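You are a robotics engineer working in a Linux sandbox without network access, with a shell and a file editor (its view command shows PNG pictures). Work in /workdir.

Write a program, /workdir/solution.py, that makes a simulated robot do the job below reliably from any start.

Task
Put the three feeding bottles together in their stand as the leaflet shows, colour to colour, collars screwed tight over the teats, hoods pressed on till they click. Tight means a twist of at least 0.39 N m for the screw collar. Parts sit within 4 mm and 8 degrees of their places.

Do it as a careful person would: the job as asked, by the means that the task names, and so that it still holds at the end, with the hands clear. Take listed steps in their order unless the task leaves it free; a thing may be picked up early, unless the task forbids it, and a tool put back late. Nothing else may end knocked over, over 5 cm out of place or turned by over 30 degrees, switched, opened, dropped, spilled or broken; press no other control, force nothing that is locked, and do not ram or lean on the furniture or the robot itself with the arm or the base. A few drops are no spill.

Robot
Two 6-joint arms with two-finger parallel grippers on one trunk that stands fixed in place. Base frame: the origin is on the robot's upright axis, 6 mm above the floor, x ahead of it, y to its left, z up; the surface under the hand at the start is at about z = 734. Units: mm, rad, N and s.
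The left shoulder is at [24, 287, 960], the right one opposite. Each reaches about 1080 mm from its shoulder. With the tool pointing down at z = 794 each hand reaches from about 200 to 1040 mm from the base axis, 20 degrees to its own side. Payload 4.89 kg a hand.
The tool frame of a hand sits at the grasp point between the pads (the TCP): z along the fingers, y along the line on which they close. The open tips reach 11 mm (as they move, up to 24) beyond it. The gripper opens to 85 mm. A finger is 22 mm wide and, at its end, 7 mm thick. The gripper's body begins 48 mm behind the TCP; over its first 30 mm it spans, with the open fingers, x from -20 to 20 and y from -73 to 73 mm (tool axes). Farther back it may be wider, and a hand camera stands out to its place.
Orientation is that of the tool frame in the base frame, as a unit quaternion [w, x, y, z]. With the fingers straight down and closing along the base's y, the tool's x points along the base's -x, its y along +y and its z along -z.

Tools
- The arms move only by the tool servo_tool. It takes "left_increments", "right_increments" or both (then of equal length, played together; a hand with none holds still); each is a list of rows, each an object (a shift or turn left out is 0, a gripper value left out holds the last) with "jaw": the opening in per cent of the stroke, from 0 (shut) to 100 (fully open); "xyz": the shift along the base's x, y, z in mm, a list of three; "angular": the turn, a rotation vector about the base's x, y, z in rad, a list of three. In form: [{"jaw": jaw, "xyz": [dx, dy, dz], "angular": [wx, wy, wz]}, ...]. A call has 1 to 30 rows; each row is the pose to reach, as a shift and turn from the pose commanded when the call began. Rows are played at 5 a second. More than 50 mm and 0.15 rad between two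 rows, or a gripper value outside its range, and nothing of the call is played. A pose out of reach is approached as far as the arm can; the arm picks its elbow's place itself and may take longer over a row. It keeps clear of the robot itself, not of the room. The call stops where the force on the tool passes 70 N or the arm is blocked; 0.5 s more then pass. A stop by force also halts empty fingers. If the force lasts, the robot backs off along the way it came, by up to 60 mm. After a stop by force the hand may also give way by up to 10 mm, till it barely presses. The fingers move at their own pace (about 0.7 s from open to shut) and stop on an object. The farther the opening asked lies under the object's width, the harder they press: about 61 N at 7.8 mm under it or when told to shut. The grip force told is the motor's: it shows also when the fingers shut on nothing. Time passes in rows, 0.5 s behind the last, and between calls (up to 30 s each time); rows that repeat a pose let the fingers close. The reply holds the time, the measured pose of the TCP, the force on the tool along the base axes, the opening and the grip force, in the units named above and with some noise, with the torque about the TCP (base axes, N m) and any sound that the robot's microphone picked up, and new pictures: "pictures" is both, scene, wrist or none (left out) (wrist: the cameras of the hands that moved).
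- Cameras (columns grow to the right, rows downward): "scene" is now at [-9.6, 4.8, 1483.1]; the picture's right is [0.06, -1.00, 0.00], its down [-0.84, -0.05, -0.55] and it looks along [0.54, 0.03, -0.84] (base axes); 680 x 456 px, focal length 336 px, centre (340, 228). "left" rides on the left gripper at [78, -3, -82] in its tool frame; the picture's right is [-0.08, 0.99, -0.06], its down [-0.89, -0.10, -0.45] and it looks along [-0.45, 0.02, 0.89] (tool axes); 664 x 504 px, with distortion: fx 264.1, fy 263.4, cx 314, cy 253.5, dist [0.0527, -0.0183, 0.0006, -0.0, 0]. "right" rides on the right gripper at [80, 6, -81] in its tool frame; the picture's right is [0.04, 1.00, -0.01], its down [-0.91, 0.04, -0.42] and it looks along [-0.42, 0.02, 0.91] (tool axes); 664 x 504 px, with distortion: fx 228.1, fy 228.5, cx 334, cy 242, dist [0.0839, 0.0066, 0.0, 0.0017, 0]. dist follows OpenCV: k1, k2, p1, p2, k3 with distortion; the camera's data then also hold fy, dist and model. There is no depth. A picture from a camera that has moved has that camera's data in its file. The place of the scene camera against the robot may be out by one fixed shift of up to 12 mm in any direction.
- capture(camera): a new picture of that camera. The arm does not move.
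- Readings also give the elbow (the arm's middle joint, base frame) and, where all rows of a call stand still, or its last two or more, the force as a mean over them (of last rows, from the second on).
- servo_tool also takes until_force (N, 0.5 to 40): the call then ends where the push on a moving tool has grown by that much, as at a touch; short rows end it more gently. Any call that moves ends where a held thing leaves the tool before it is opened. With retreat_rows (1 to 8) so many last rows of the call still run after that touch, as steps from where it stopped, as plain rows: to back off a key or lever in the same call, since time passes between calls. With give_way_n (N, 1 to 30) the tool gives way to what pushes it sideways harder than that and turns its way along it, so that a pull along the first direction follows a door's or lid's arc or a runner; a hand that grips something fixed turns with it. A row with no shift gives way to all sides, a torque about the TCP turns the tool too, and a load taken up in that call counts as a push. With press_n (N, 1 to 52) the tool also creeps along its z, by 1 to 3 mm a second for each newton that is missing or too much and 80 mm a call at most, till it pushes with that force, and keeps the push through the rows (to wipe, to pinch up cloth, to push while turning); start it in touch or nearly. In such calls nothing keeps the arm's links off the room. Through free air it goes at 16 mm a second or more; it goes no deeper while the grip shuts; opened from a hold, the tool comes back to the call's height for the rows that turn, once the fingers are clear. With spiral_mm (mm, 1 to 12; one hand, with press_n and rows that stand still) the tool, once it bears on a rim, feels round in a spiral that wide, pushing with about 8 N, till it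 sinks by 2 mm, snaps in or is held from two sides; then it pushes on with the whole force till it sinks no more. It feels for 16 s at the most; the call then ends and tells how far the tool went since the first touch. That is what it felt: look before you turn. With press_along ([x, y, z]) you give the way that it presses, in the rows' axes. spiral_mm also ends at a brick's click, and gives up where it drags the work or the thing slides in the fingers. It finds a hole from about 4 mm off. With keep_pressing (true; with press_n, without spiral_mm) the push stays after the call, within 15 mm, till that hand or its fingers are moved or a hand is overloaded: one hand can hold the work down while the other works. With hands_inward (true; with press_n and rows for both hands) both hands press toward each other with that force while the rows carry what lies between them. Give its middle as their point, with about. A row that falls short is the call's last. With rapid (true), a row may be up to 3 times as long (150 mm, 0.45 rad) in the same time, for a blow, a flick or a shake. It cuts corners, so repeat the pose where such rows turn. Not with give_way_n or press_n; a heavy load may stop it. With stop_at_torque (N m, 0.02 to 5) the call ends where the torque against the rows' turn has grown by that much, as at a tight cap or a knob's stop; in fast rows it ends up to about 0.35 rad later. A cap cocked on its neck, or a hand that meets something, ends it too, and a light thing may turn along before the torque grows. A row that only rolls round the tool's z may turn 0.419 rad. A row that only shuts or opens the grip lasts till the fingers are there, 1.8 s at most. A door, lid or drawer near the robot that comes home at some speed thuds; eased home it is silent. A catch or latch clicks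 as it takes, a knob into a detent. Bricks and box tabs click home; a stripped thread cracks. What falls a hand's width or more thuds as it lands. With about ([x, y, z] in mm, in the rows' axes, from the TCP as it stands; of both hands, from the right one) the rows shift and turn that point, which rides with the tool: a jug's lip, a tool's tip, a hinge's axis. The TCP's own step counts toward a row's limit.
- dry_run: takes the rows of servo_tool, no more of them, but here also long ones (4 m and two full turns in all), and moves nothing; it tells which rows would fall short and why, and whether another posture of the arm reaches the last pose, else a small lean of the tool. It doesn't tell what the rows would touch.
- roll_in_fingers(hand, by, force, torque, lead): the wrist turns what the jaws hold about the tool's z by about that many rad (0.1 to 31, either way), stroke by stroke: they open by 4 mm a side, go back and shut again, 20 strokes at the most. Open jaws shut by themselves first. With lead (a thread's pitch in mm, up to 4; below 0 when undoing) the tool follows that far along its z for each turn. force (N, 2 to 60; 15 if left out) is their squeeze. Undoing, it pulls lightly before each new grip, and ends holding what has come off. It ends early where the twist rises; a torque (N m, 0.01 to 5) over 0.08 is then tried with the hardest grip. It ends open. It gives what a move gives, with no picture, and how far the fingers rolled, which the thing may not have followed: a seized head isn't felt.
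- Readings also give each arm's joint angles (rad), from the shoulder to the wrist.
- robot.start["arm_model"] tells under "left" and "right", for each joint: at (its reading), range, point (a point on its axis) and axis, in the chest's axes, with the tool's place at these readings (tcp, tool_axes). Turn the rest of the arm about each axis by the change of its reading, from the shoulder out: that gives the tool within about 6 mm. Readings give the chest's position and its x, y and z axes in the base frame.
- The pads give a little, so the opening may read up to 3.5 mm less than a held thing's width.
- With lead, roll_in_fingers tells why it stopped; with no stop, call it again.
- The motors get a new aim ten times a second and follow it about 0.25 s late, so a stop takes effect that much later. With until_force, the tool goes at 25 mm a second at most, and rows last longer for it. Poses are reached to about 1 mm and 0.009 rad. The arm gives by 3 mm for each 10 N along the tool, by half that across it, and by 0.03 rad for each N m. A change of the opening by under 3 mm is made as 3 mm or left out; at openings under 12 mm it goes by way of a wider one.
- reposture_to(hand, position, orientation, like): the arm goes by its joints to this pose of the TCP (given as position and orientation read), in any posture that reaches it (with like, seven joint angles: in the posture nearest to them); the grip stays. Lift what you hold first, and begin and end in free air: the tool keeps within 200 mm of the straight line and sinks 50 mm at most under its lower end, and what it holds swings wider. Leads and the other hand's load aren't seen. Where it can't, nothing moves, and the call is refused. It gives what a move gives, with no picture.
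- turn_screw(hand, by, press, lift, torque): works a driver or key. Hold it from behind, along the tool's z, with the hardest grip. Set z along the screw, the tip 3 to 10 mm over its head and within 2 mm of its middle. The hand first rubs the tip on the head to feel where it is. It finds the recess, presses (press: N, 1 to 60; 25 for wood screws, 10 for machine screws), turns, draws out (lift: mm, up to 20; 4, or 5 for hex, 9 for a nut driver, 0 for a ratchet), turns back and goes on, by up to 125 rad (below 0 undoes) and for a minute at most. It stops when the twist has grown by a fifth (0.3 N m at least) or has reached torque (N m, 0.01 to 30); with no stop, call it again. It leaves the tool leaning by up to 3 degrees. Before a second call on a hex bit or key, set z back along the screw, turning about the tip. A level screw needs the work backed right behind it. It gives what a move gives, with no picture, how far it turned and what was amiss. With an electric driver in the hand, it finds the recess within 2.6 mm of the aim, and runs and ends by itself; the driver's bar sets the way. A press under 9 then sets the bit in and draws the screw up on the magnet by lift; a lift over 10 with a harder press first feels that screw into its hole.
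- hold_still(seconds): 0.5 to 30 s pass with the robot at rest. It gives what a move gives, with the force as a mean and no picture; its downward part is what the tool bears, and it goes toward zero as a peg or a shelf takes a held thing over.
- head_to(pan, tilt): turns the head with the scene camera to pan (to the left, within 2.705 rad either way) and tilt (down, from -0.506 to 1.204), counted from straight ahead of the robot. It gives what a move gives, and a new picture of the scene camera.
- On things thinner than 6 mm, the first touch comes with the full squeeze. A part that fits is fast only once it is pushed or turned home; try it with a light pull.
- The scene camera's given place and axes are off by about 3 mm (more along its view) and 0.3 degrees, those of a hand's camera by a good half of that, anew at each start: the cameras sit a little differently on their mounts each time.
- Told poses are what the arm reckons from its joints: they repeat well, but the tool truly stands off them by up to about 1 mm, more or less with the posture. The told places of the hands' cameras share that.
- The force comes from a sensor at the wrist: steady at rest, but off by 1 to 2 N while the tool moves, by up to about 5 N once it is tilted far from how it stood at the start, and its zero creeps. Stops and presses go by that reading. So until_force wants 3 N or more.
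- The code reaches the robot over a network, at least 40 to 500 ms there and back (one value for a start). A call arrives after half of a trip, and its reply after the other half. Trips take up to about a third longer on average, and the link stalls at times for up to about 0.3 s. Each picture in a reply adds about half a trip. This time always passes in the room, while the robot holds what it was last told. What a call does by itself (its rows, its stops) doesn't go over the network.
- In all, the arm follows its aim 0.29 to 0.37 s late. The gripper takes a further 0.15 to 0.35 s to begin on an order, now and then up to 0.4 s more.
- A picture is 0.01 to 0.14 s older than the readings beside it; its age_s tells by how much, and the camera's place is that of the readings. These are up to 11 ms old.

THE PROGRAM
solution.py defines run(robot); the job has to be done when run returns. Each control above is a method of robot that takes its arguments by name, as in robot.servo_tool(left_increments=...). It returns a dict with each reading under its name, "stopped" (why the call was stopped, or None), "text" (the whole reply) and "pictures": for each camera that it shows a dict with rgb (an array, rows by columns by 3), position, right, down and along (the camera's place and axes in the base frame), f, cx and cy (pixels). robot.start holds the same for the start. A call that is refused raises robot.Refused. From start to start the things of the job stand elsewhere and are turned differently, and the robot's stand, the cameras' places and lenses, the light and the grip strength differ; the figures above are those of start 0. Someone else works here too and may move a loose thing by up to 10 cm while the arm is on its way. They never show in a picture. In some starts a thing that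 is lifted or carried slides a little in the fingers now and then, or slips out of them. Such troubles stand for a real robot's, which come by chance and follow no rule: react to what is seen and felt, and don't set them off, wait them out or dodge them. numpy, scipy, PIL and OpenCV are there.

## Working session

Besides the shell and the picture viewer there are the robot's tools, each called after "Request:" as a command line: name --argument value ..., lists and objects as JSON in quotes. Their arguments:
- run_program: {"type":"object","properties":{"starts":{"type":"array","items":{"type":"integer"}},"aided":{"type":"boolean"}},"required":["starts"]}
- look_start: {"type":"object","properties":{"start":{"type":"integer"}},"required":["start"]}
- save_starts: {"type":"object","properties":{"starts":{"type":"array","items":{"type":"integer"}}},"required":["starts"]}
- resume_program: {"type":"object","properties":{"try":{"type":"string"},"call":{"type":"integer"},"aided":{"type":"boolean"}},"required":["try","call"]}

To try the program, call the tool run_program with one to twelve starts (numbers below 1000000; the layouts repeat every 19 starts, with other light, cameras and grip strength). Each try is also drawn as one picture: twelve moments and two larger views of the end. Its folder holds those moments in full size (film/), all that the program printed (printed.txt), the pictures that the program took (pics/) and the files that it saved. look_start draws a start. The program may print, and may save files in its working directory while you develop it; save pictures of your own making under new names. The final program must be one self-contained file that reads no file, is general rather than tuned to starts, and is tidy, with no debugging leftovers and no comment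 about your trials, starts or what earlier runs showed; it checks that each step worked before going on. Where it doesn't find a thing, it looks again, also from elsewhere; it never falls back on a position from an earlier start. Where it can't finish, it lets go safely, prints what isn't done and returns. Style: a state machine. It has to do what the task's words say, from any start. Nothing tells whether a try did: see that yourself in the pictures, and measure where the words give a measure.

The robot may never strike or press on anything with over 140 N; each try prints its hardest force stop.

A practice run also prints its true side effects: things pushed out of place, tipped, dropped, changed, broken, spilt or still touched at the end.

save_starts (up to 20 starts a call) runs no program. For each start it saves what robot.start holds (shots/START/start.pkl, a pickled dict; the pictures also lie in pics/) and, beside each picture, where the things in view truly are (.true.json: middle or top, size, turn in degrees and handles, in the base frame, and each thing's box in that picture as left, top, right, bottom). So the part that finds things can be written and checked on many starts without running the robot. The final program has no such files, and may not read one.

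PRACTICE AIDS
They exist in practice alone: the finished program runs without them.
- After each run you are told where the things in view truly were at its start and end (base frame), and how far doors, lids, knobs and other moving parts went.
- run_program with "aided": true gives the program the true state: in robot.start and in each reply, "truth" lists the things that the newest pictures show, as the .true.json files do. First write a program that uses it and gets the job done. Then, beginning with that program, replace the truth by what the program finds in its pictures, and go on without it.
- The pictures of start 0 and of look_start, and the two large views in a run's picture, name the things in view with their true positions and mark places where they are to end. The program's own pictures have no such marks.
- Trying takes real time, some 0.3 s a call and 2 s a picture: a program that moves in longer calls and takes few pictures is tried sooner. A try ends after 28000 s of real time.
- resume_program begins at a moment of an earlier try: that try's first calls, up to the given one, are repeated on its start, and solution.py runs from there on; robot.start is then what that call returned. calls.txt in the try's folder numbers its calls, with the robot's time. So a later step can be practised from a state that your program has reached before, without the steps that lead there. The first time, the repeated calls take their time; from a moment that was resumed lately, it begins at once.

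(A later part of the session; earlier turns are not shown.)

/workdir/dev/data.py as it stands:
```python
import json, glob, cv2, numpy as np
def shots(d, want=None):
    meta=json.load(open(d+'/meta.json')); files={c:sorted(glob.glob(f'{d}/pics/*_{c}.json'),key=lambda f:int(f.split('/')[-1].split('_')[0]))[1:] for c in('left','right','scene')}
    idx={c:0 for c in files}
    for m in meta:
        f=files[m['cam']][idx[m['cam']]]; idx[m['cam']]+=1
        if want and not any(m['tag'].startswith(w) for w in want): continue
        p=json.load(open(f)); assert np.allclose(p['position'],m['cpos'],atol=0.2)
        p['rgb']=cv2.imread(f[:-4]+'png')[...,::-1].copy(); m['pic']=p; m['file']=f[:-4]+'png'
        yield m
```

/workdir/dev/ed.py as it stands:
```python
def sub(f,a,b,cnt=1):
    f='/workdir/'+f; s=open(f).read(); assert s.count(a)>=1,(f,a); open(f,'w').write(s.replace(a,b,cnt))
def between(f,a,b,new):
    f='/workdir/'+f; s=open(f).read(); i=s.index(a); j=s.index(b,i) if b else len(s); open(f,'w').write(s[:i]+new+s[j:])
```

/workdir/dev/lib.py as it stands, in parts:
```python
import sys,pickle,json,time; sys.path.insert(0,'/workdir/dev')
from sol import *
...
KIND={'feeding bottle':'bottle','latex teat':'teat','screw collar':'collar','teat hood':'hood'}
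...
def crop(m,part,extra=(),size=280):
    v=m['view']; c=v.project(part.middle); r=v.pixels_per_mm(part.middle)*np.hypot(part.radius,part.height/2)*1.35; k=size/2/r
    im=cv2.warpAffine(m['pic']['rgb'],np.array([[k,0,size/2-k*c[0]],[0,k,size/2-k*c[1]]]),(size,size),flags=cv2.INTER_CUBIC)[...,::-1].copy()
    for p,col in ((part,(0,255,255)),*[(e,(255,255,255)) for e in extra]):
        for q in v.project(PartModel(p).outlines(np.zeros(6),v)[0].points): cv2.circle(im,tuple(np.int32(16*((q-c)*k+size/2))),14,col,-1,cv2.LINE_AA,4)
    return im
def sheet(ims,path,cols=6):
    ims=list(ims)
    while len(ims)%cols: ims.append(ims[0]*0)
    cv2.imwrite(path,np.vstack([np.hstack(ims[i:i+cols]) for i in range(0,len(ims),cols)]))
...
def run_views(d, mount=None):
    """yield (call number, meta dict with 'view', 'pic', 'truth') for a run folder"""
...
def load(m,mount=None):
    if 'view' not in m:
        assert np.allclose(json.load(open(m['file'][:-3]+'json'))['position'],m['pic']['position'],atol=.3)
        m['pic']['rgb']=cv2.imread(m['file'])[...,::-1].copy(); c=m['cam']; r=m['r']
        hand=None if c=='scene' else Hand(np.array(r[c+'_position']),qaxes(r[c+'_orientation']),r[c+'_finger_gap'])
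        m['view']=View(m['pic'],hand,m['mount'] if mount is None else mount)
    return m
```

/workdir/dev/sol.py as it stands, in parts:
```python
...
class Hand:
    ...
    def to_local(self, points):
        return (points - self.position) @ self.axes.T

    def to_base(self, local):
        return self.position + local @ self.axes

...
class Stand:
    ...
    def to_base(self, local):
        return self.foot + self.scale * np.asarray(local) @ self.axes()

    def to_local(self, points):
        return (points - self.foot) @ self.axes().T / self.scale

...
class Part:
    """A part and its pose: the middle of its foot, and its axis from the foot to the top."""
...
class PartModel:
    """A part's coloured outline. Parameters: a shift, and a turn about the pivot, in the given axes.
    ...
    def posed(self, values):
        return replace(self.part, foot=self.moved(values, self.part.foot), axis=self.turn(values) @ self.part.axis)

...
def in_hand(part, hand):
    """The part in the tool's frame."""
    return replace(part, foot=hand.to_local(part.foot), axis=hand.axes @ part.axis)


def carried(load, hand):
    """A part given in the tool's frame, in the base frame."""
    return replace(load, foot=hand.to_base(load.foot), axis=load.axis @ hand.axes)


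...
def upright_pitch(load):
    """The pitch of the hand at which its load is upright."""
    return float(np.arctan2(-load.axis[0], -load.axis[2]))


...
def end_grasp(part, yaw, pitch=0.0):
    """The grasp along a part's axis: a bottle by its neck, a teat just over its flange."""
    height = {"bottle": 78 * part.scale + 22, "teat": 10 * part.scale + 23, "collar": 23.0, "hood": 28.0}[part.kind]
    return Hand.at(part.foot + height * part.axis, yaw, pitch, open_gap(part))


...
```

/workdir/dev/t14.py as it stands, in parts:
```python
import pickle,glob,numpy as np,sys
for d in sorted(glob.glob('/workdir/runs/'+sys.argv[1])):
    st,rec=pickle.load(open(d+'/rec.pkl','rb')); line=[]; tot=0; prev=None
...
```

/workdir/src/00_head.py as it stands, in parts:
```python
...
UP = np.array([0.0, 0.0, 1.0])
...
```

```bash
cd /workdir && sed -n '540,640p' runs/017_start6/log.txt | grep -v '    \. ' | cut -c1-200; cat > dev/v1.py <<'P'
import sys; sys.path.insert(0,'/workdir/dev')
from lib import *
d='/workdir/runs/'+sys.argv[1]; V=run_views(d)
ims=[]
for n in sys.argv[2:]:
    m=load(V[int(n)]); im=m['pic']['rgb'][...,::-1].copy(); cv2.putText(im,n,(5,20),0,0.7,(0,255,255),2); ims.append(im)
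sheet(ims,'/workdir/pics/v1.png',min(len(ims),2))
P
python3 dev/v1.py 017_start6 326 328
```

```text
343 t860 found amber teat [372.   46.4 755.5] tilt 0.0 ERR [ 0.   0.4 -0.5] truetilt 0 0.96
343 t860 found green hood [720.  167.9 755.6] tilt 0.0 ERR [-1.   0.9 -0.4] truetilt 0 0.96
343 t860 found amber teat [ 383.9 -349.3  755.5] tilt 0.0 ERR [-0.1  1.7 -0.5] truetilt 0 0.96
343 t860 found pink hood [ 585.5 -279.5  755.6] tilt 0.0 ERR [-0.5  1.5 -0.4] truetilt 0 0.96
343 t860 found blue hood [ 621.3 -201.9  755.6] tilt 0.0 ERR [-0.7  2.1 -0.4] truetilt 0 0.95
343 t860 found amber teat [616.1 100.  755.5] tilt 0.0 ERR [ 0.1  1.  -0.5] truetilt 0 0.94
343 t860 found green collar [ 376.1 -534.4  744.4] tilt 0.0 ERR [ 1.1  0.6 -0.6] truetilt 0 0.93
343 t860 found pink collar [ 339.6 -261.7  744.4] tilt 0.0 ERR [ 0.6  1.3 -0.6] truetilt 0 0.90
343 t860 found blue bottle [670.5  60.5 759.7] tilt 90.0 ERR [-1.5  1.5 -0.3] truetilt 89 0.88
343 t860 found blue collar [401.9 -55.4 744.4] tilt 0.0 ERR [-0.1  0.6 -0.6] truetilt 0 0.87
343 t860 found 10 of 10 True
343 t860 == PICK bottle blue left
349 t886 pose blue bottle [672.2  59.6 757.6] tilt 88.1 ERR [ 0.2  0.6 -2.4] truetilt 89 0.97
354 t898 pose blue bottle [672.1  59.7 757.6] tilt 88.1 ERR [ 0.1  0.7 -2.4] truetilt 89 0.79
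357 t908 gripped pitch 32 51.4 [-44.4   0.   35.3] [ 0.8  0.  -0.6]
358 t909 == SET_DOWN bottle blue left
363 t921 == PICK bottle blue left
367 t927 pose blue bottle [540.  173.4 779. ] tilt 0.0 ERR [ 0.   0.4 -1. ] truetilt 0 0.92
370 t933 gripped pitch 1 39.2 [ 1.5  0.  97.5] [-0. -0. -1.]
371 t934 == SEAT bottle blue left
373 t938 stand [ 463.5 -177.   733.2] 0.94
373 t938 inhand (array([-0.8,  0.1,  1.6]), 'pitch 0.8', 'ERR [ 1.1 -0.1 -2. ] truetilt 0', '1.00')
376 t943 slid False 0.99 ERR [ 0.4 -0.3 -2.2] truetilt 1
377 t948 lowered True [ 0.6 -0.3 -1.1] 
381 t953 stand [ 463.4 -177.   733.2] 0.92
381 t953 locate blue bottle [ 469.  -179.   784.8] tilt 0.0 ERR [-0.   0.  -0.2] truetilt 0 shift [ 1.  -0.4  0. ] 0.95
381 t953 == PICK teat blue left
386 t961 pose amber teat [616.6  99.5 755.5] tilt 0.0 ERR [ 0.6  0.5 -0.5] truetilt 0 1.00
390 t968 gripped pitch -0 21.5 [-0.5 -0.  33.3] [ 0. -0. -1.]
391 t969 == SEAT teat blue left
393 t973 stand [ 463.4 -176.6  733.2] 0.98
393 t973 locate blue bottle [ 469.  -178.5  784.8] tilt 0.0 ERR [-0.   0.5 -0.2] truetilt 0 shift [ 1.1 -0.3  0. ] 0.95
393 t973 inhand (array([ 0. ,  0.3, -0.4]), 'pitch 0.1', 'ERR [ 0.2  1.  -0.5] truetilt 0', '0.96')
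396 t977 slid False 0.98 ERR [ 1.1  0.4 -0.4] truetilt 0
397 t980 lowered True [-0.6  0.5  0.2] 
```

View /workdir/pics/v1.png

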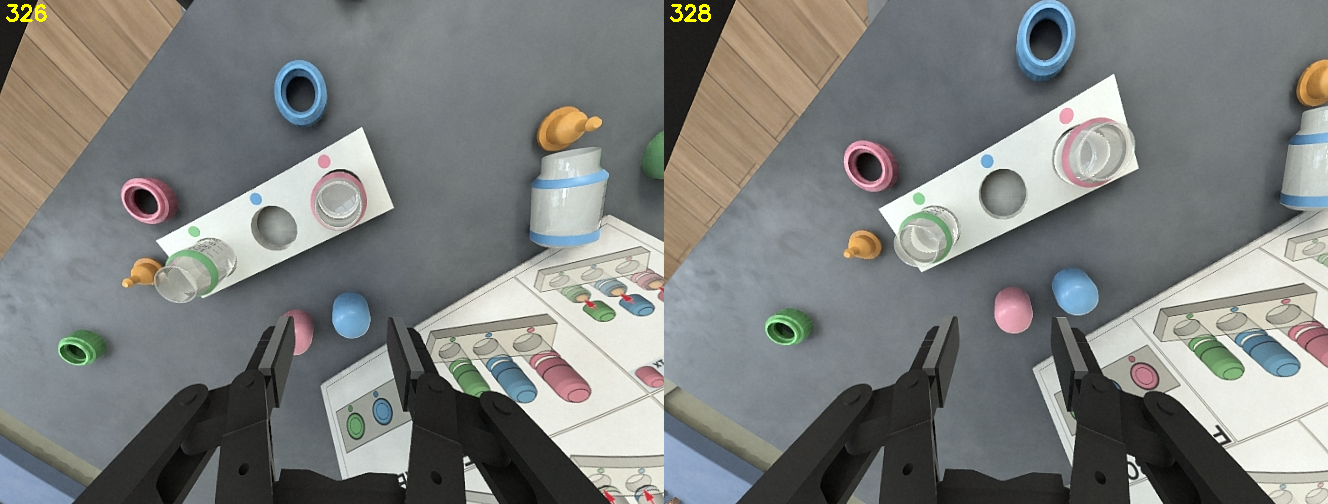

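```bash
cd /workdir && grep -v '    \. ' runs/017_start9/log.txt | grep -n "==\|SETBACK\|INJECT\|nip\|TWIST" | cut -c1-170 | head -80; cat dev/t9.py; grep -h "nip\|TWIST" runs/017_start6/log.txt runs/017_start12/log.txt | cut -c1-150
```

```text
1:0 t0 == FIND_STAND None None left
4:26 t65 == SURVEY None None left
18:40 t95 == PICK bottle blue left
21:49 t129 == SEAT bottle blue left
25:54 t140 >> INJECT bottle 4 4 21 [ 0.7  4.7 26.8]
26:55 t143 !! SETBACK a part slipped out of the fingers
27:55 t143 == RECOVER bottle blue left
28:56 t147 == INSPECT bottle blue left
35:64 t165 == SURVEY bottle blue left
48:77 t192 == PICK bottle green left
51:87 t229 == SEAT bottle green left
58:97 t251 == PICK bottle pink left
61:105 t266 == SEAT bottle pink left
68:115 t285 == PICK teat green left
71:125 t303 == SEAT teat green left
79:135 t320 == PICK teat pink left
82:144 t337 == SEAT teat pink left
83:144 t337 >> INJECT teat 1 7 10 [-124.    19.2  139.8]
84:145 t340 !! SETBACK a part slipped out of the fingers
85:145 t340 == RECOVER teat pink left
86:146 t344 == INSPECT teat pink left
93:154 t360 == SURVEY teat pink left
112:184 t446 == PICK teat pink left
115:194 t496 == SEAT teat pink left
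123:204 t514 == PICK teat blue left
126:213 t530 == SEAT teat blue left
134:223 t546 == PICK collar blue left
137:232 t564 == SEAT collar blue left
141:235 t570 >> INJECT collar 3 9 12 [ -0.9   4.2 120.4]
142:236 t573 !! SETBACK a part slipped out of the fingers
143:236 t573 == RECOVER collar blue left
144:237 t577 == INSPECT collar blue left
151:245 t594 == SURVEY collar blue left
158:258 t621 == PICK collar pink right
161:267 t650 == SEAT collar pink right
169:277 t670 == PICK collar green right
172:285 t686 == SEAT collar green right
173:285 t686 >> INJECT collar 1 4 8 [100.9  89.4 133.7]
174:286 t688 !! SETBACK a part slipped out of the fingers
175:286 t688 == RECOVER collar green right
176:287 t693 == INSPECT collar green right
183:295 t708 == SURVEY collar green right
189:308 t734 == PICK collar green left
193:323 t783 == SET_DOWN collar green left
194:330 t801 == PICK collar green left
198:343 t831 == SET_DOWN collar green left
199:349 t844 == PICK collar green left
202:357 t860 == SEAT collar green left
210:367 t879 == HOLD tighten pink left
214:374 t898 == TIGHTEN tighten pink left
217:431 t1049 nip 0.64 [([611.0, 111.0], 35.0), ([632.0, 20.0], 2.0), ([654.0, -71.0], 102.0)]
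218:432 t1051 TWIST 0.64
221:440 t1066 == HOLD tighten blue left
222:440 t1066 == MAKE_ROOM tighten blue left
223:440 t1066 == PICK tighten blue left
226:448 t1085 == SET_DOWN tighten blue left
227:448 t1085 !! SETBACK there is no room to set a part down
228:448 t1085 == RECOVER tighten blue left
229:448 t1085 == INSPECT tighten blue left
230:450 t1089 == SET_DOWN tighten blue left
231:450 t1089 !! SETBACK there is no room to set a part down
232:450 t1089 !! SETBACK there is no room to set a part down
233:450 t1089 == RECOVER tighten blue left
234:450 t1089 == INSPECT tighten blue left
235:452 t1092 == SET_DOWN tighten blue left
236:452 t1092 !! SETBACK there is no room to set a part down
237:452 t1092 !! SETBACK there is no room to set a part down
238:452 t1092 == RECOVER tighten blue left
239:452 t1092 == INSPECT tighten blue left
240:454 t1095 == SET_DOWN tighten blue left
241:454 t1095 !! SETBACK there is no room to set a part down
242:454 t1095 !! SETBACK there is no room to set a part down
243:454 t1095 == RECOVER tighten blue left
244:454 t1095 == INSPECT tighten blue left
245:456 t1097 == SET_DOWN tighten blue left
246:456 t1097 !! SETBACK there is no room to set a part down
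247:456 t1097 !! SETBACK there is no room to set a part down
248:456 t1097 == RECOVER tighten blue left
249:456 t1097 == INSPECT tighten blue left
250:458 t1100 == SET_DOWN tighten blue left
from lib import *
def bench_of(s):
    d=pickle.load(open(f'../shots/{s}/start.pkl','rb')); T=json.load(open(f'../shots/{s}/pics/000_scene.true.json'))['things']; th=T[0]
    b=Bench(); sc=th['size'][0]/280; b.stand=Stand(np.array([*th['centre'][:2],th['foot_top_z'][0]]),np.radians(th['yaw']),sc)
    b.leaflet=find_leaflet(View(d['pictures']['scene']),b.stand)
    b.loose=[Part(KIND[t['name']],'pink',sc,at_height(t['centre'],b.table)) for t in T if t['name'] in KIND]
    return b,[Arm(None,h,d) for h in('left','right')]
if __name__=='__main__':
  for s in range(19):
    b,arms=bench_of(s); t=time.time()
    b.loose0=[p.foot[:2] for p in b.loose]; g=[max(b.best_grasp(a,p)[0] for a in arms) for p in b.loose]
    b.loose=[p for p in b.loose if p.kind=='hood']; b.progress=dict.fromkeys(COLOURS,3); o=[]
    for c in COLOURS:
        th=b.things(but=b.place('collar',c)); P=b.screwing_plans(arms,c,th)
        if not P: o.append('NONE'); continue
        p=P[0]; sp=p.holder.linkage.spheres(p.hold)
        o.append(f"{len(P)}:{p.holder.side[0]} rel{np.degrees(wrap(p.hold.yaw-p.holder.linkage.azimuth(p.hold))):.0f} p{np.degrees(p.hold.pitch):.0f} room{b.clearance(sp[sp[:,3]>9],th):.0f} sl{p.holder.linkage.slack(p.hold):.0f} btw{min(gap_between(sp,p.turner.linkage.spheres(turning_grasp(b.place('tighten',c),p.yaw-k))) for k in(0,p.stroke/2,p.stroke)):.0f} st{p.stroke:.1f}")
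    print(s,'grasp',np.round(min(g)),b.loose0[np.argmin(g)],' | '.join(o),round(time.time()-t,1))
550 t1299 nip 0.63 [([497.0, -96.0], 238.0), ([469.0, -178.0], 72.0), ([438.0, -260.0], 269.0)]
551 t1301 TWIST 0.63
643 t1516 nip 0.00 [([498.0, -96.0], 238.0), ([469.0, -180.0], 348.0), ([438.0, -260.0], 269.0)]
652 t1530 nip 0.70 [([498.0, -96.0], 238.0), ([469.0, -181.0], 348.0), ([438.0, -260.0], 269.0)]
653 t1532 TWIST 0.70
715 t1700 nip 0.96 [([498.0, -96.0], 238.0), ([468.0, -178.0], 348.0), ([439.0, -261.0], 163.0)]
716 t1701 TWIST 0.96
400 t914 nip 1.03 [([467.0, -121.0], 34.0), ([489.0, -35.0], 329.0), ([509.0, 51.0], 193.0)]
401 t916 TWIST 1.03
480 t1126 nip 0.67 [([467.0, -121.0], 34.0), ([488.0, -35.0], 223.0), ([509.0, 51.0], 193.0)]
481 t1127 TWIST 0.67
551 t1319 nip 1.12 [([467.0, -121.0], 34.0), ([488.0, -36.0], 223.0), ([508.0, 51.0], 72.0)]
552 t1321 TWIST 1.12
```

```bash
cd /workdir && grep -n -A28 "== CENTRE" runs/017_start12/log.txt | head -45 | cut -c1-200; grep -v '    \. ' runs/017_start6/log.txt | grep -B14 -A30 "green hood is not" | cut -c1-200
```

```text
971:682 t1585 == CENTRE hood blue left
972-683 t1587    . l 4   [517.4 -85.9 950.5] F [-0.3 -0.1  0.3] Tz 0.01 g 65.5 0.1 j7 -0.407
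973-684 t1588    . l 1  {'pictures': 'wrist'} [517.6 -85.5 950.8] F [-0.3  0.2  0.3] Tz 0.01 g 65.5 0.2 j7 -0.408
974-684 t1588 stand [493.2 -36.1 738.6] 0.69
975-684 t1588 locate blue hood [488.7 -35.7 867.9] tilt 0.0 ERR [-0.3  0.3  0.9] truetilt 0 shift [ 0.3 -0.7  0. ] 1.0
976-685 t1589    . l 4   [488.3 -35.2 928.9] F [ 0.5 -0.5  1.4] Tz -0.01 g 65.5 0.1 j7 -0.447
977-686 t1593    . l 12  {'until_force': 6.0} [488.5 -35.4 873.1] F [ 0.3 -0.5  0.4] Tz 0.01 g 65.5 0.1 j7 -0.445
978-687 t1595    . l 1 jaw  [488.5 -35.4 873.4] F [ 0.3 -0.5  0.4] Tz 0.01 g 51.3 58.5 j7 -0.445
979-688 t1596    . l 1   [488.5 -34.6 873.5] F [ 0.1 -0.9  0.4] Tz 0.01 g 51.3 57.5 j7 -0.447
980-689 t1597    . l 1 jaw  [488.5 -34.6 873.5] F [ 0.  -0.3  0.6] Tz 0.0 g 65.1 0.0 j7 -0.447
981-690 t1598    . l 3   [488.5 -34.7 913.8] F [-0.1  0.   0.4] Tz -0.02 g 65.1 0.1 j7 -0.447
982-690 t1598 == INSPECT hood blue left
983-691 t1601    . l 9   [ 523.1  -35.6 1028.5] F [0.  0.  0.7] Tz -0.01 g 65.1 0.0 j7 0.569
984-692 t1602    . l 1  {'pictures': 'wrist'} [ 523.   -35.5 1028.4] F [0.1 0.1 0.6] Tz -0.03 g 65.1 0.2 j7 0.567
985-693 t1605    . l 9   [ 496.6 -171.4  946.4] F [ 0.9 -0.3  1.1] Tz 0.0 g 65.1 0.1 j7 -0.297
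986-694 t1606    . l 1  {'pictures': 'wrist'} [ 496.8 -171.3  946.2] F [ 0.8 -0.1  0. ] Tz 0.0 g 65.1 0.0 j7 -0.295
987-694 t1606 stand [493.4 -36.3 738.6] 0.71
988-694 t1606 progress pink 6 -> 6 [-1.7 -0.4]
989-695 t1608    . l 4   [517.8 -85.  945.6] F [ 0.2 -0.4 -0.1] Tz -0.01 g 65.1 0.0 j7 -0.41
990-696 t1609    . l 1  {'pictures': 'wrist'} [517.7 -85.3 945.8] F [ 0.  -0.9  0.4] Tz -0.02 g 65.1 0.0 j7 -0.41
991-696 t1609 stand [493.2 -36.2 738.6] 0.68
992-696 t1609 progress blue 6 -> 6 [ 0.4 -0.2]
993-697 t1610    . l 4   [537.6   1.1 946.1] F [ 0.1 -1.   1. ] Tz 0.0 g 65.1 0.0 j7 -0.541
994-698 t1612    . l 1  {'pictures': 'wrist'} [537.4   0.8 945.8] F [ 0.4 -0.7  0.8] Tz 0.01 g 65.1 0.1 j7 -0.539
995-698 t1612 stand [493.  -36.1 738.6] 0.66
996-698 t1612 progress green 6 -> 6 [ 1.  -1.5]
997-698 t1612 == END hood None left
998-699 t1615    . l 15   [ 419.5  560.1 1058.6] F [0.1 0.3 0.1] Tz -0.01 g 65.1 0.1 j7 -0.73
999-699 t1615 cpu 101 TRUTH [(' stand', [493.0, -37.0, 752.0], 0, [739.0, 766.0]), ('bottle', [466.0, -122.0, 791.0], 0, [744.0, 838.0]), ('x teat', [509.0, 51.0, 855.0], 0, [832.0, 878.0]), ('bottle'
806 t1897 slid False 0.48 ERR [ 0.3  1.1 -1.2] truetilt 1
808 t1902 lowered True [ 0.8  0.8 -2.4] snap
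813 t1908 stand [ 464.2 -176.5  733.2] 0.81
813 t1908 locate blue hood [ 467.2 -177.7  860.2] tilt 0.0 ERR [0.2 0.3 0.2] truetilt 0 shift [-1.  -0.5  0. ] 0.97
813 t1908 == PICK hood green left
818 t1918 pose green hood [721.  167.7 755.6] tilt 0.0 ERR [-0.   0.7 -0.4] truetilt 0 0.93
821 t1925 gripped pitch 0 50.3 [-0.5 -0.  27.9] [-0.  0. -1.]
822 t1926 == SEAT hood green left
824 t1931 stand [ 464.6 -177.1  733.2] 0.88
824 t1931 locate green collar [ 438.8 -259.5  830.9] tilt 0.0 ERR [ 0.8  0.5 -1.1] truetilt 0 shift [-0.6  0.7  0. ] 1.0
824 t1931 inhand (array([-1.5,  0.3, -0.7]), 'pitch -9.1', 'ERR [-0.6  2.6 -0.4] truetilt 0', '0.76')
827 t1936 slid False 0.49 ERR [-0.6  2.3 -0.3] truetilt 9
830 t1958 lowered True [ 0.8 -3.7  1. ] 
835 t1964 stand [ 464.5 -176.7  733.2] 0.76
835 t1964 !! SETBACK the green hood is not where it should be
835 t1964 == RECOVER hood green left
836 t1969 == INSPECT hood green left
840 t1980 stand [ 464.5 -176.4  733.2] 0.82
840 t1980 progress pink 6 -> 6 [-1.   0.6]
842 t1982 stand [ 464.4 -176.6  733.2] 0.74
842 t1982 progress blue 6 -> 6 [-1.7  1.1]
844 t1985 stand [ 464.3 -176.7  733.2] 0.75
844 t1985 progress green 4 -> 4 [-1.3  2.1]
844 t1985 == SURVEY hood green left
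857 t2009 found green hood [ 444.5 -270.2  858.1] tilt 13.2 ERR [-0.5  1.8 -1.9] truetilt 23 0.75
857 t2009 found 1 of 1 False
874 t2051 found green hood [ 444.4 -270.1  858.2] tilt 14.9 ERR [-0.6  1.9 -1.8] truetilt 23 0.75
874 t2051 found 1 of 1 False
874 t2051 == PICK hood green left
878 t2064 pose green hood [ 445.1 -271.3  858.2] tilt 14.9 ERR [ 0.1  0.7 -1.8] truetilt 23 0.75
883 t2076 pose green hood [ 444.9 -271.1  858.2] tilt 14.9 ERR [-0.1  0.9 -1.8] truetilt 23 0.69
886 t2087 gripped pitch -15 50.7 [-0.2 -0.  28.5] [ 0.  0. -1.]
887 t2088 == SEAT hood green left
889 t2091 stand [ 464.6 -176.5  733.2] 0.84
889 t2091 locate green collar [ 437.9 -257.6  830.9] tilt 0.0 ERR [ 0.9  0.4 -1.1] truetilt 0 shift [-1.4  2.1  0. ] 1.0
889 t2091 inhand (array([ 1.1,  0.3, -0.8]), 'pitch -1.4', 'ERR [-0.4  2.4 -0.5] truetilt 8', '0.60')
892 t2096 slid True 0.44 ERR [ 0.1  1.7 -0.5] truetilt 9
894 t2098 stand [ 464.3 -176.9  733.2] 0.85
894 t2098 locate green collar [ 437.6 -257.8  830.9] tilt 0.0 ERR [ 0.6  0.2 -1.1] truetilt 0 shift [-1.4  2.2  0. ] 1.0
894 t2098 inhand (array([ 0.4, -0.3, -0. ]), 'pitch -1.3', 'ERR [-0.7  2.8 -0.6] truetilt 8', '0.54')
897 t2103 slid False 0.39 ERR [-0.8  2.1 -0.7] truetilt 9
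899 t2108 lowered True [ 0.4 -2.  -0.7] 
904 t2114 stand [ 464.3 -176.8  733.2] 0.76
904 t2114 locate green hood [ 437.5 -257.7  860.2] tilt 0.0 ERR [ 0.5  0.3 -0.8] truetilt 0 shift [-0.1  0.2  0. ] 0.88
904 t2114 == CLICK click green left
```

```bash
cd /workdir && python3 dev/v1.py 017_start6 824 827 889 897; grep -h "inhand\|slid" runs/01[567]_start*/log.txt | awk '{print $3, $NF}' | tr -d "')" | sort | awk '$1=="inhand"{print $2}' | sort -n | head -20 | tr '\n' ' '; echo; for d in runs/01[567]_start*; do echo $d $(grep -v '    \. ' $d/log.txt | grep -A4 "== SEAT hood" | grep "inhand" | sed 's/.*pitch/p/; s/ERR.*truetilt/t/' | tr -d "',)" | tr '\n' '|'); done
```

```text
0.54 0.58 0.59 0.59 0.60 0.61 0.63 0.64 0.66 0.68 0.68 0.69 0.70 0.70 0.70 0.71 0.71 0.71 0.72 0.73 
runs/015_start0 p -2.3 t 0 0.74|p -4.3 t 0 0.73|p -5.9 t 0 0.73|
runs/015_start11 p -6.6 t 1 0.71|p -2.8 t 1 0.81|p -4.5 t 1 0.91|
runs/015_start15
runs/015_start16 p -4.8 t 1 0.84|p -6.3 t 0 0.80|p -3.8 t 1 0.90|
runs/015_start2 p -5.6 t 0 0.69|p -1.0 t 1 0.73|p -1.8 t 0 0.74|
runs/015_start8 p -3.3 t 0 0.82|p -7.6 t 1 0.83|p -6.9 t 0 0.84|
runs/016_start1 p -3.0 t 0 0.63|p -2.0 t 0 0.70|p -4.9 t 0 0.74|p -3.1 t 5 0.70|
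runs/016_start3 p -6.0 t 0 0.70|p -6.8 t 8 0.66|p -3.9 t 0 0.72|p -0.1 t 0 0.80|p -1.0 t 0 0.73|
runs/016_start4 p -1.2 t 0 0.64|p -1.4 t 1 0.59|p -3.7 t 0 0.68|p -0.7 t 1 0.78|
runs/016_start5 p -1.4 t 0 0.74|p -0.7 t 0 0.75|p -1.2 t 1 0.79|
runs/017_start10
runs/017_start12 p -1.0 t 0 0.81|p -5.0 t 0 0.75|p 2.1 t 0 0.59|
runs/017_start6 p -2.2 t 0 0.81|p -1.3 t 0 0.76|p -9.1 t 0 0.76|p -1.4 t 8 0.60|
runs/017_start9
```

View /workdir/pics/v1.png

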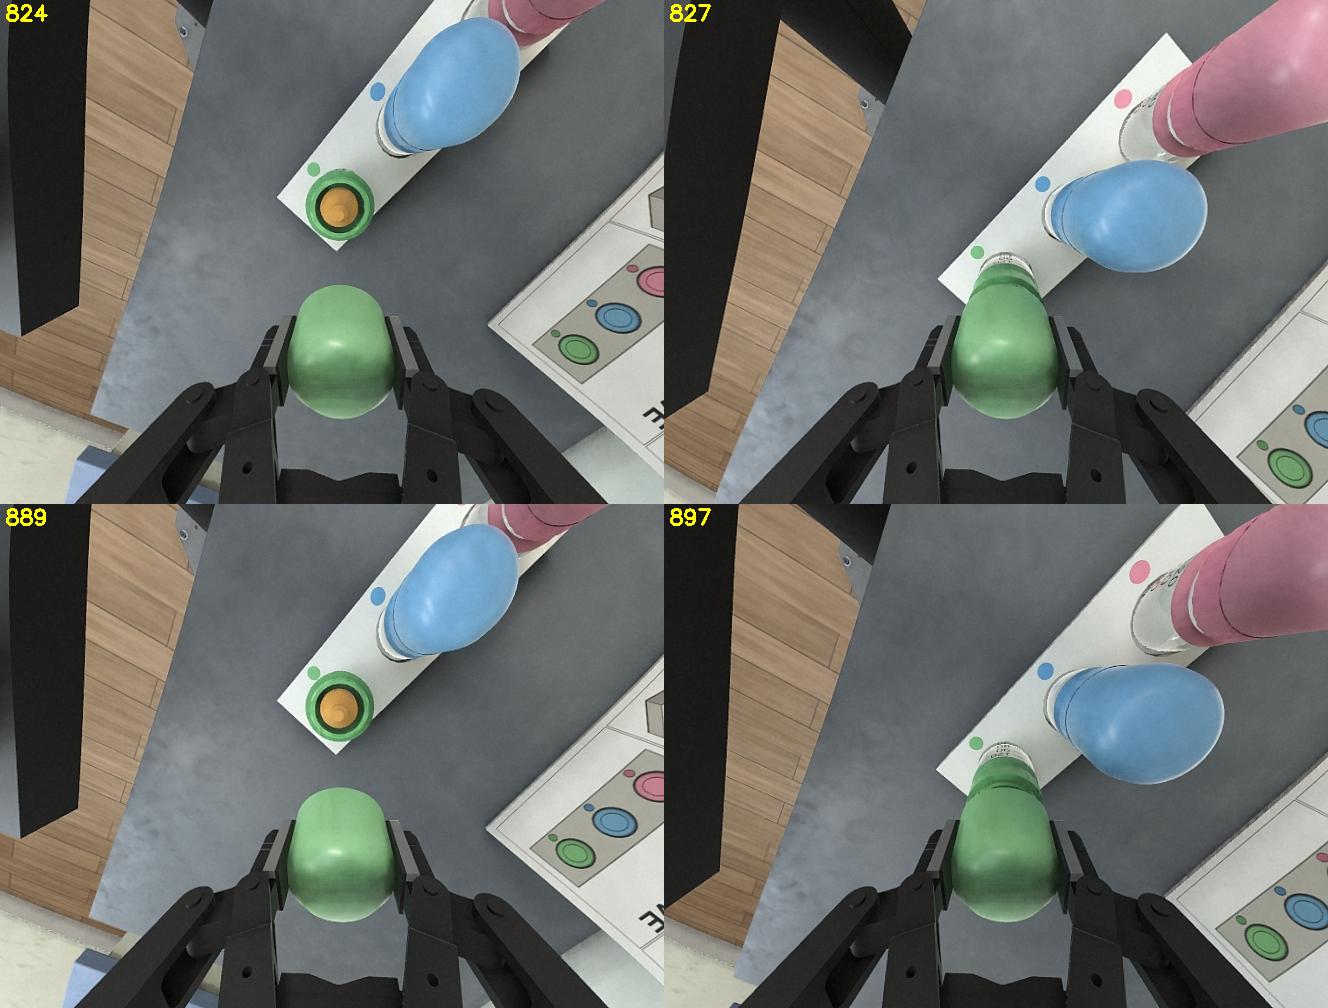

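```bash
cd /workdir && cat > dev/t15.py <<'P'
import glob,re,collections
out=collections.defaultdict(list)
for d in sorted(glob.glob('/workdir/runs/01[3-9]_start*')+glob.glob('/workdir/runs/02*_start*')):
    try: L=open(d+'/log.txt').read().split('\n')
    except: continue
    kind=None; pt=0
    for l in L:
        if '== SEAT' in l: kind=l.split()[4]
        if ' pose ' in l and 'truetilt' in l: pt=int(l.split('truetilt')[1].split()[0])
        m=re.search(r"inhand \(array\(\[(.*?)\]\), 'pitch (.*?)', 'ERR \[(.*?)\] truetilt (\d+)', '(.*?)'",l)
        if m and pt<3: out[kind].append((d[-12:],l.split()[0],[float(x) for x in m[1].split(',')],float(m[2]),int(m[4]),float(m[5]),[float(x) for x in m[3].split()]))
import numpy as np
for k,v in out.items():
    p=np.array([x[3] for x in v]); t=np.array([x[4] for x in v]); s=np.array([x[2] for x in v]); q=t<2
    print(k,len(v),'pitch mean %.1f sd %.1f min %.1f max %.1f'%(p[q].mean(),p[q].std(),p[q].min(),p[q].max()),'slide',s[q].mean(0).round(1),s[q].std(0).round(1),'share',np.quantile([x[5] for x in v],[0,.5]))
    for x in v:
        if x[4]>=2 or np.abs(x[2]).max()>3: print('   ',x)
P
python3 dev/t15.py
```

```text
bottle 161 pitch mean -0.3 sd 0.4 min -1.2 max 1.3 slide [-0.3 -0.   0.1] [0.5 0.2 0.7] share [0.87 0.99]
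    ('/015_start15', '495', [3.9, -0.1, 0.1], 2.2, 2, 0.99, [-0.4, -0.2, 0.4])
    ('/015_start15', '503', [-0.2, -0.1, 0.3], 2.2, 2, 1.0, [0.1, -0.9, 0.8])
    ('/015_start15', '511', [-0.0, 0.2, -0.1], 2.2, 2, 0.99, [0.0, -0.7, 1.1])
    ('/015_start15', '593', [2.7, 0.2, 0.3], 1.5, 2, 0.98, [-0.5, -0.5, 0.6])
    ('/015_start15', '601', [-0.3, 0.0, -0.3], 1.3, 2, 0.98, [-0.1, -0.5, 0.8])
    ('/015_start15', '712', [-0.4, -0.0, 4.8], -0.5, 0, 0.98, [-0.8, -0.6, 1.3])
    ('/015_start15', '720', [3.8, -0.1, 0.5], 2.4, 3, 0.99, [0.2, -0.1, 0.2])
    ('/015_start15', '728', [-0.0, -0.4, 0.0], 2.5, 3, 1.0, [-0.3, -1.0, 1.1])
    ('/015_start15', '736', [-0.1, 0.4, 0.2], 2.4, 3, 1.0, [-0.0, -0.8, 0.8])
    ('/015_start15', '1255', [1.5, -0.5, 0.4], 1.4, 2, 1.0, [-0.2, -0.9, 0.4])
    ('/015_start15', '1263', [-0.2, 0.3, 0.2], 1.3, 2, 1.0, [-0.6, -0.6, 0.9])
    ('/015_start15', '1279', [0.3, -0.2, 0.4], 1.4, 2, 1.0, [0.0, -0.4, 0.7])
    ('/015_start15', '1451', [-5.0, 0.4, 6.6], -3.5, 3, 0.96, [-0.1, -0.4, 1.6])
    ('/015_start15', '1456', [-0.4, 0.0, 1.6], -3.5, 3, 0.98, [-0.5, -0.1, 0.4])
teat 47 pitch mean 0.7 sd 2.3 min -12.8 max 7.1 slide [ 0.1 -0.   0.4] [0.6 0.3 0.8] share [0.7  0.91]
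    ('s/015_start0', '145', [0.4, -0.1, 4.1], 7.1, 0, 0.73, [2.4, -0.9, -4.0])
collar 45 pitch mean -0.1 sd 0.6 min -3.0 max 1.0 slide [-0.  -0.  -0.3] [0.5 0.3 1.5] share [0.69 0.87]
    ('s/016_start5', '346', [0.1, 0.3, -8.5], 0.4, 1, 0.95, [0.5, 0.8, 1.4])
hood 39 pitch mean -3.2 sd 2.6 min -9.1 max 2.1 slide [-0.5 -0.  -0.3] [0.8 0.3 1.6] share [0.59 0.75]
    ('s/014_start7', '433', [1.2, -0.4, -9.1], 0.5, 0, 0.79, [-0.2, -0.3, 2.5])
```

```bash
cd /workdir && cat > dev/t16.py <<'P'
import sys,re; sys.path.insert(0,'/workdir/dev')
from lib import *
def inhand_cases(kinds,pat='01[5-9]_start*'):
    for d in sorted(glob.glob('/workdir/runs/'+pat)):
        L=open(d+'/log.txt').read().split('\n'); V=run_views(d); kind=None; pt=0
        for l in L:
            if ' calib ' in l: scale=float(l.split(']')[1].split()[0])
            if '== SEAT' in l: kind,colour=l.split()[4:6]
            if ' pose ' in l and 'truetilt' in l: pt=int(l.split('truetilt')[1].split()[0])
            if ' gripped ' in l: foot,axis=[np.array(x.split(),float) for x in re.findall(r'\[(.*?)\]',l)]
            if ' inhand (' in l and pt<3 and kind in kinds:
                m=load(V[int(l.split()[0])]); m['name']=d[-11:]+':'+l.split()[0]
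                m['load']=Part(kind,'amber' if kind=='teat' else colour,scale,foot,np.array([0,0,-1.]))
                c=carried(m['load'],m['view'].hand).middle
                t=min((t for t in m['truth'] if KIND.get(t['name'])==kind),key=lambda t:np.linalg.norm(t['centre']-c))
                m['true']=np.array(t['centre']); m['tt']=t['tilt']
                yield m
if __name__=='__main__':
    ims=[]
    for m in list(inhand_cases([sys.argv[1]]))[::3][:12]:
        ims.append(crop(m,carried(m['load'],m['view'].hand),size=330))
    sheet(ims,'/workdir/pics/v1.png',4)
P
python3 dev/t16.py hood
```

```text
Traceback (most recent call last):
  File "/workdir/dev/t16.py", line 20, in <module>
    for m in list(inhand_cases([sys.argv[1]]))[::3][:12]:
             ~~~~^^^^^^^^^^^^^^^^^^^^^^^^^^^^^
  File "/workdir/dev/t16.py", line 13, in inhand_cases
    m['load']=Part(kind,'amber' if kind=='teat' else colour,scale,foot,np.array([0,0,-1.]))
                                                                  ^^^^
UnboundLocalError: cannot access local variable 'foot' where it is not associated with a value
```

View /workdir/pics/v1.png

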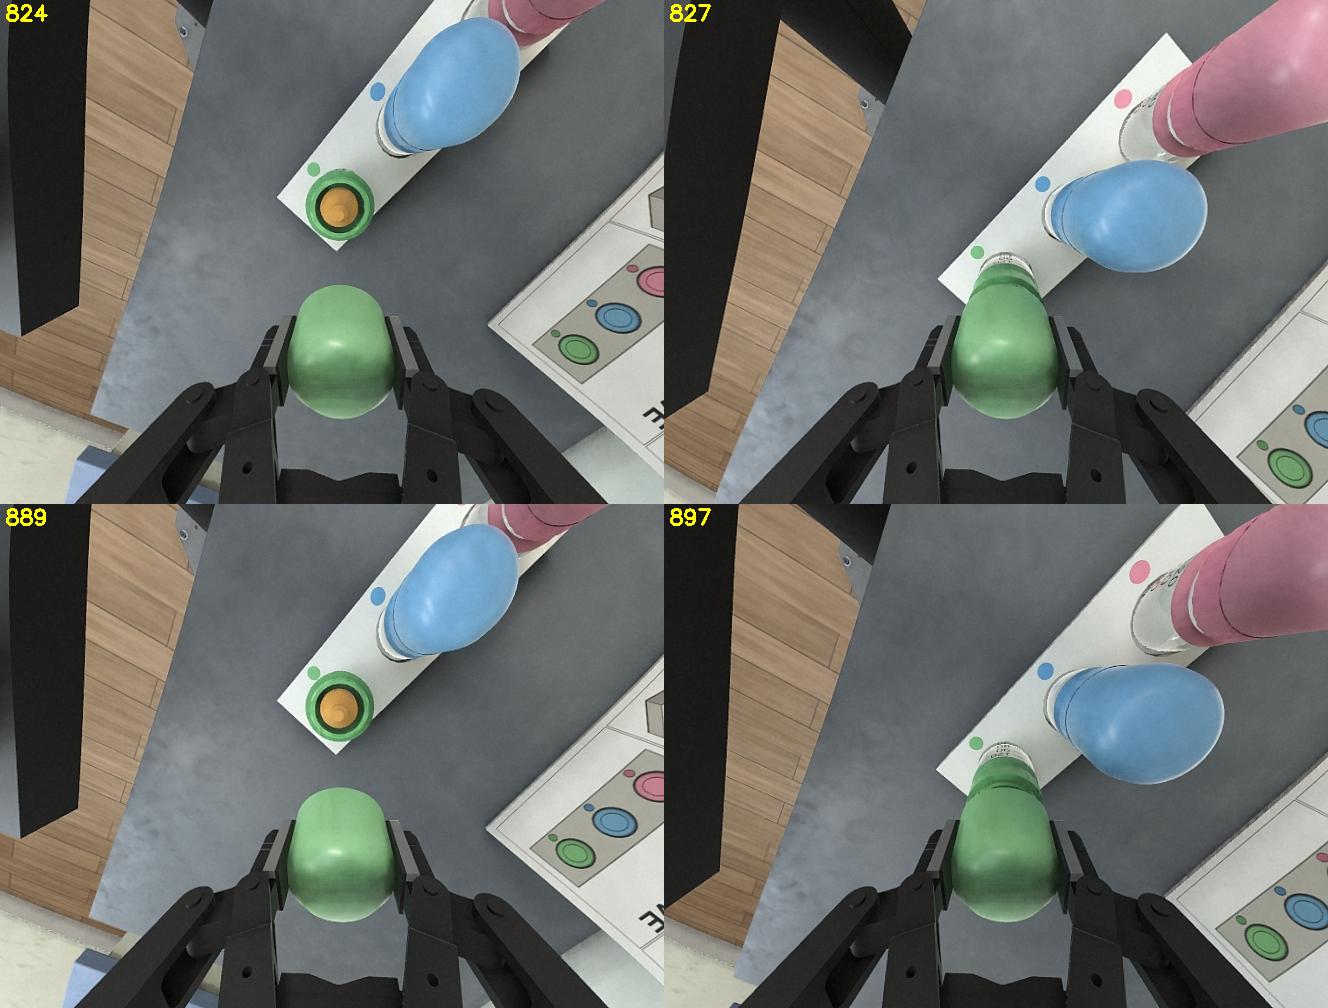

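```bash
cd /workdir && python3 - <<'P'
import sys; sys.path.insert(0,'dev')
from ed import *
sub('dev/t16.py',"""m['load']=Part(kind,'amber' if kind=='teat' else colour,scale,foot,np.array([0,0,-1.]))""","""p=Part(kind,'amber' if kind=='teat' else colour,scale,np.zeros(3)); m['load']=in_hand(p,end_grasp(p,0.0))""")
P
python3 dev/t16.py hood
```

```text
(no output)
```

View /workdir/pics/v1.png

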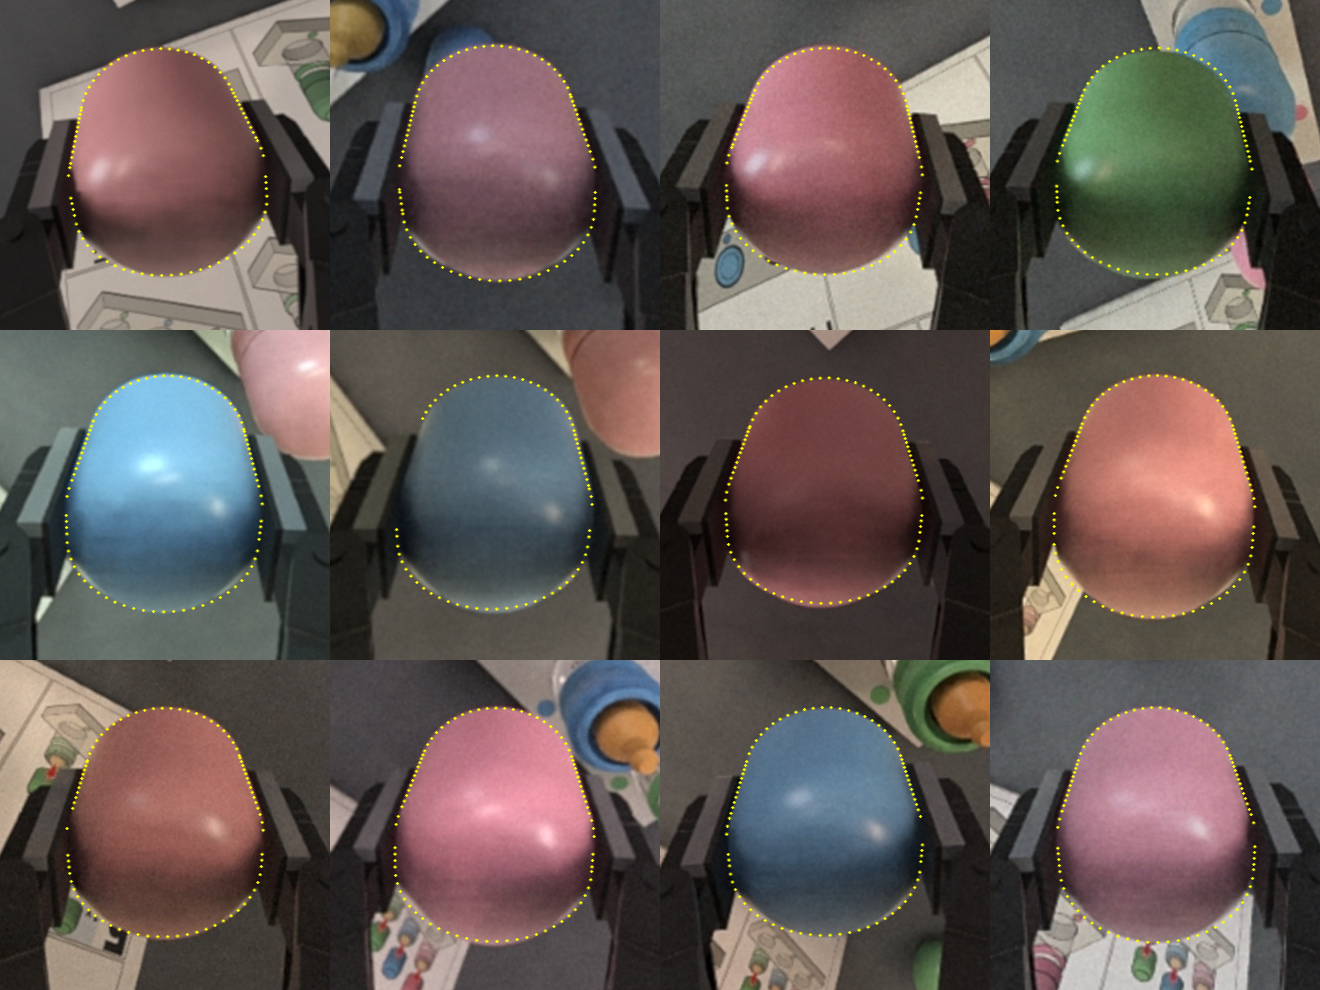

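```bash
cd /workdir && cat > dev/t17.py <<'P'
from t16 import *
def fit(load, view, start, reaches, sp):
    hand = view.hand
    squash = min(hand.gap / (29.2 * load.scale), 1.0) if load.kind == "teat" else 1.0
    model = PartModel(carried(load, hand), hand.axes, hand.to_base(12 * UP), squash)
    guess = model.posed(np.array([start[0], 0, start[1], 0, start[2], 0]))
    part, share = PartModel(guess, hand.axes, model.pivot, squash).fit([view], [4, 1, 4, 0, sp, 0], reaches)
    return share, in_hand(part, hand)
def seen(load,view,sp,turns,bonus):
    fits=[]
    for slide, turn in product((0, -4, 4, -8, 8), turns):
        share, s = fit(load, view, (slide, slide, turn), (8, 5, 3, 2, 2),sp)
        fits.append((share + 0.05*(slide==0)+bonus * (turn == 0), s))
        if share > 0.85: break
    return max(fits,key=first)
for kind in sys.argv[1:]:
    C=list(inhand_cases([kind]))
    for sp,turns,bonus in((0.08,(0,-.17,.17),0),(0.0,(0,),0),(0.01,(0,-.17,.17),0.15)):
        R=[]
        for m in C:
            sh,s=seen(m['load'],m['view'],sp,turns,bonus); h=m['view'].hand
            R.append([sh-bonus,np.degrees(upright_pitch(s)),*(s.foot-m['load'].foot),*(s.middle-h.to_local(m['true']))])
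        R=np.array(R); print(kind,sp,len(R),'\n mean',R.mean(0),'\n sd  ',R.std(0),'\n min ',R.min(0),'\n max ',R.max(0))
        if sp==0: print([(C[i]['name'],R[i]) for i in np.argsort(-np.abs(R[:,5]))[:3]])
P
cd dev && python3 t17.py hood teat
```

```text
hood 0.08 36 
 mean [ 0.79 -3.93 -0.7  -0.02  0.18  0.94 -0.02  0.06] 
 sd   [0.07 3.05 0.85 0.35 0.86 0.89 0.51 0.9 ] 
 min  [ 0.65 -9.1  -2.33 -0.72 -1.43 -0.97 -1.02 -1.34] 
 max  [0.95 7.94 2.13 0.64 1.72 2.85 1.41 2.29]
hood 0.0 36 
 mean [ 0.72 -0.   -0.08 -0.01  0.3   0.01 -0.01  0.1 ] 
 sd   [0.09 0.   0.56 0.36 1.01 0.55 0.51 1.18] 
 min  [ 0.5  -0.   -1.4  -0.72 -1.59 -1.1  -1.04 -2.02] 
 max  [0.87 0.   1.13 0.64 1.99 1.19 1.42 2.43]
[('/015_start2:637', array([ 0.75, -0.  ,  1.07,  0.35, -0.14,  1.19,  0.55,  0.68])), ('/016_start5:880', array([ 0.81,  0.  , -0.17, -0.07,  0.3 , -1.1 ,  0.03, -1.29])), ('/016_start5:860', array([ 0.82, -0.  ,  0.29,  0.05, -1.07, -1.07,  0.45, -1.25]))]
hood 0.01 36 
 mean [ 0.72 -0.58 -0.15 -0.02  0.26  0.16 -0.02  0.07] 
 sd   [0.09 2.19 0.59 0.36 0.95 0.79 0.51 1.09] 
 min  [ 0.51 -9.64 -1.41 -0.72 -1.57 -1.08 -1.08 -1.81] 
 max  [0.88 0.06 1.06 0.64 1.96 3.24 1.35 2.44]
teat 0.08 41 
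 mean [ 0.95  0.83  0.1   0.01  0.82 -0.15  0.11  0.44] 
 sd   [0.07 2.05 0.59 0.23 0.92 0.91 0.64 1.07] 
 min  [ 0.78 -9.79 -1.49 -0.39 -1.01 -2.36 -2.15 -1.6 ] 
 max  [1.05 6.83 1.25 0.47 4.5  2.66 1.27 3.84]
teat 0.0 41 
 mean [ 0.93  0.    0.27  0.02  0.16  0.34  0.12 -0.24] 
 sd   [0.09 0.   0.6  0.23 1.11 0.77 0.64 1.18] 
 min  [ 0.67 -0.   -1.23 -0.36 -1.05 -1.83 -2.19 -1.66] 
 max  [1.05 0.   1.44 0.43 6.07 1.76 1.27 5.69]
[('/016_start5:269', array([ 0.94,  0.  , -0.49,  0.03, -0.23, -1.83,  0.47, -0.34])), ('/015_start8:127', array([ 0.92, -0.  ,  0.53, -0.33, -0.78,  1.76, -0.9 , -1.66])), ('/015_start8:132', array([ 0.98,  0.  ,  0.47, -0.01, -0.72,  1.72,  0.01, -1.1 ]))]
teat 0.01 41 
 mean [ 0.93 -0.17  0.25  0.02  0.08  0.39  0.12 -0.31] 
 sd   [0.08 1.53 0.63 0.23 0.6  0.79 0.64 0.74] 
 min  [ 0.69 -9.81 -1.74 -0.37 -1.02 -1.77 -2.18 -1.6 ] 
 max  [1.05 0.19 1.44 0.52 2.06 2.41 1.28 1.47]
```

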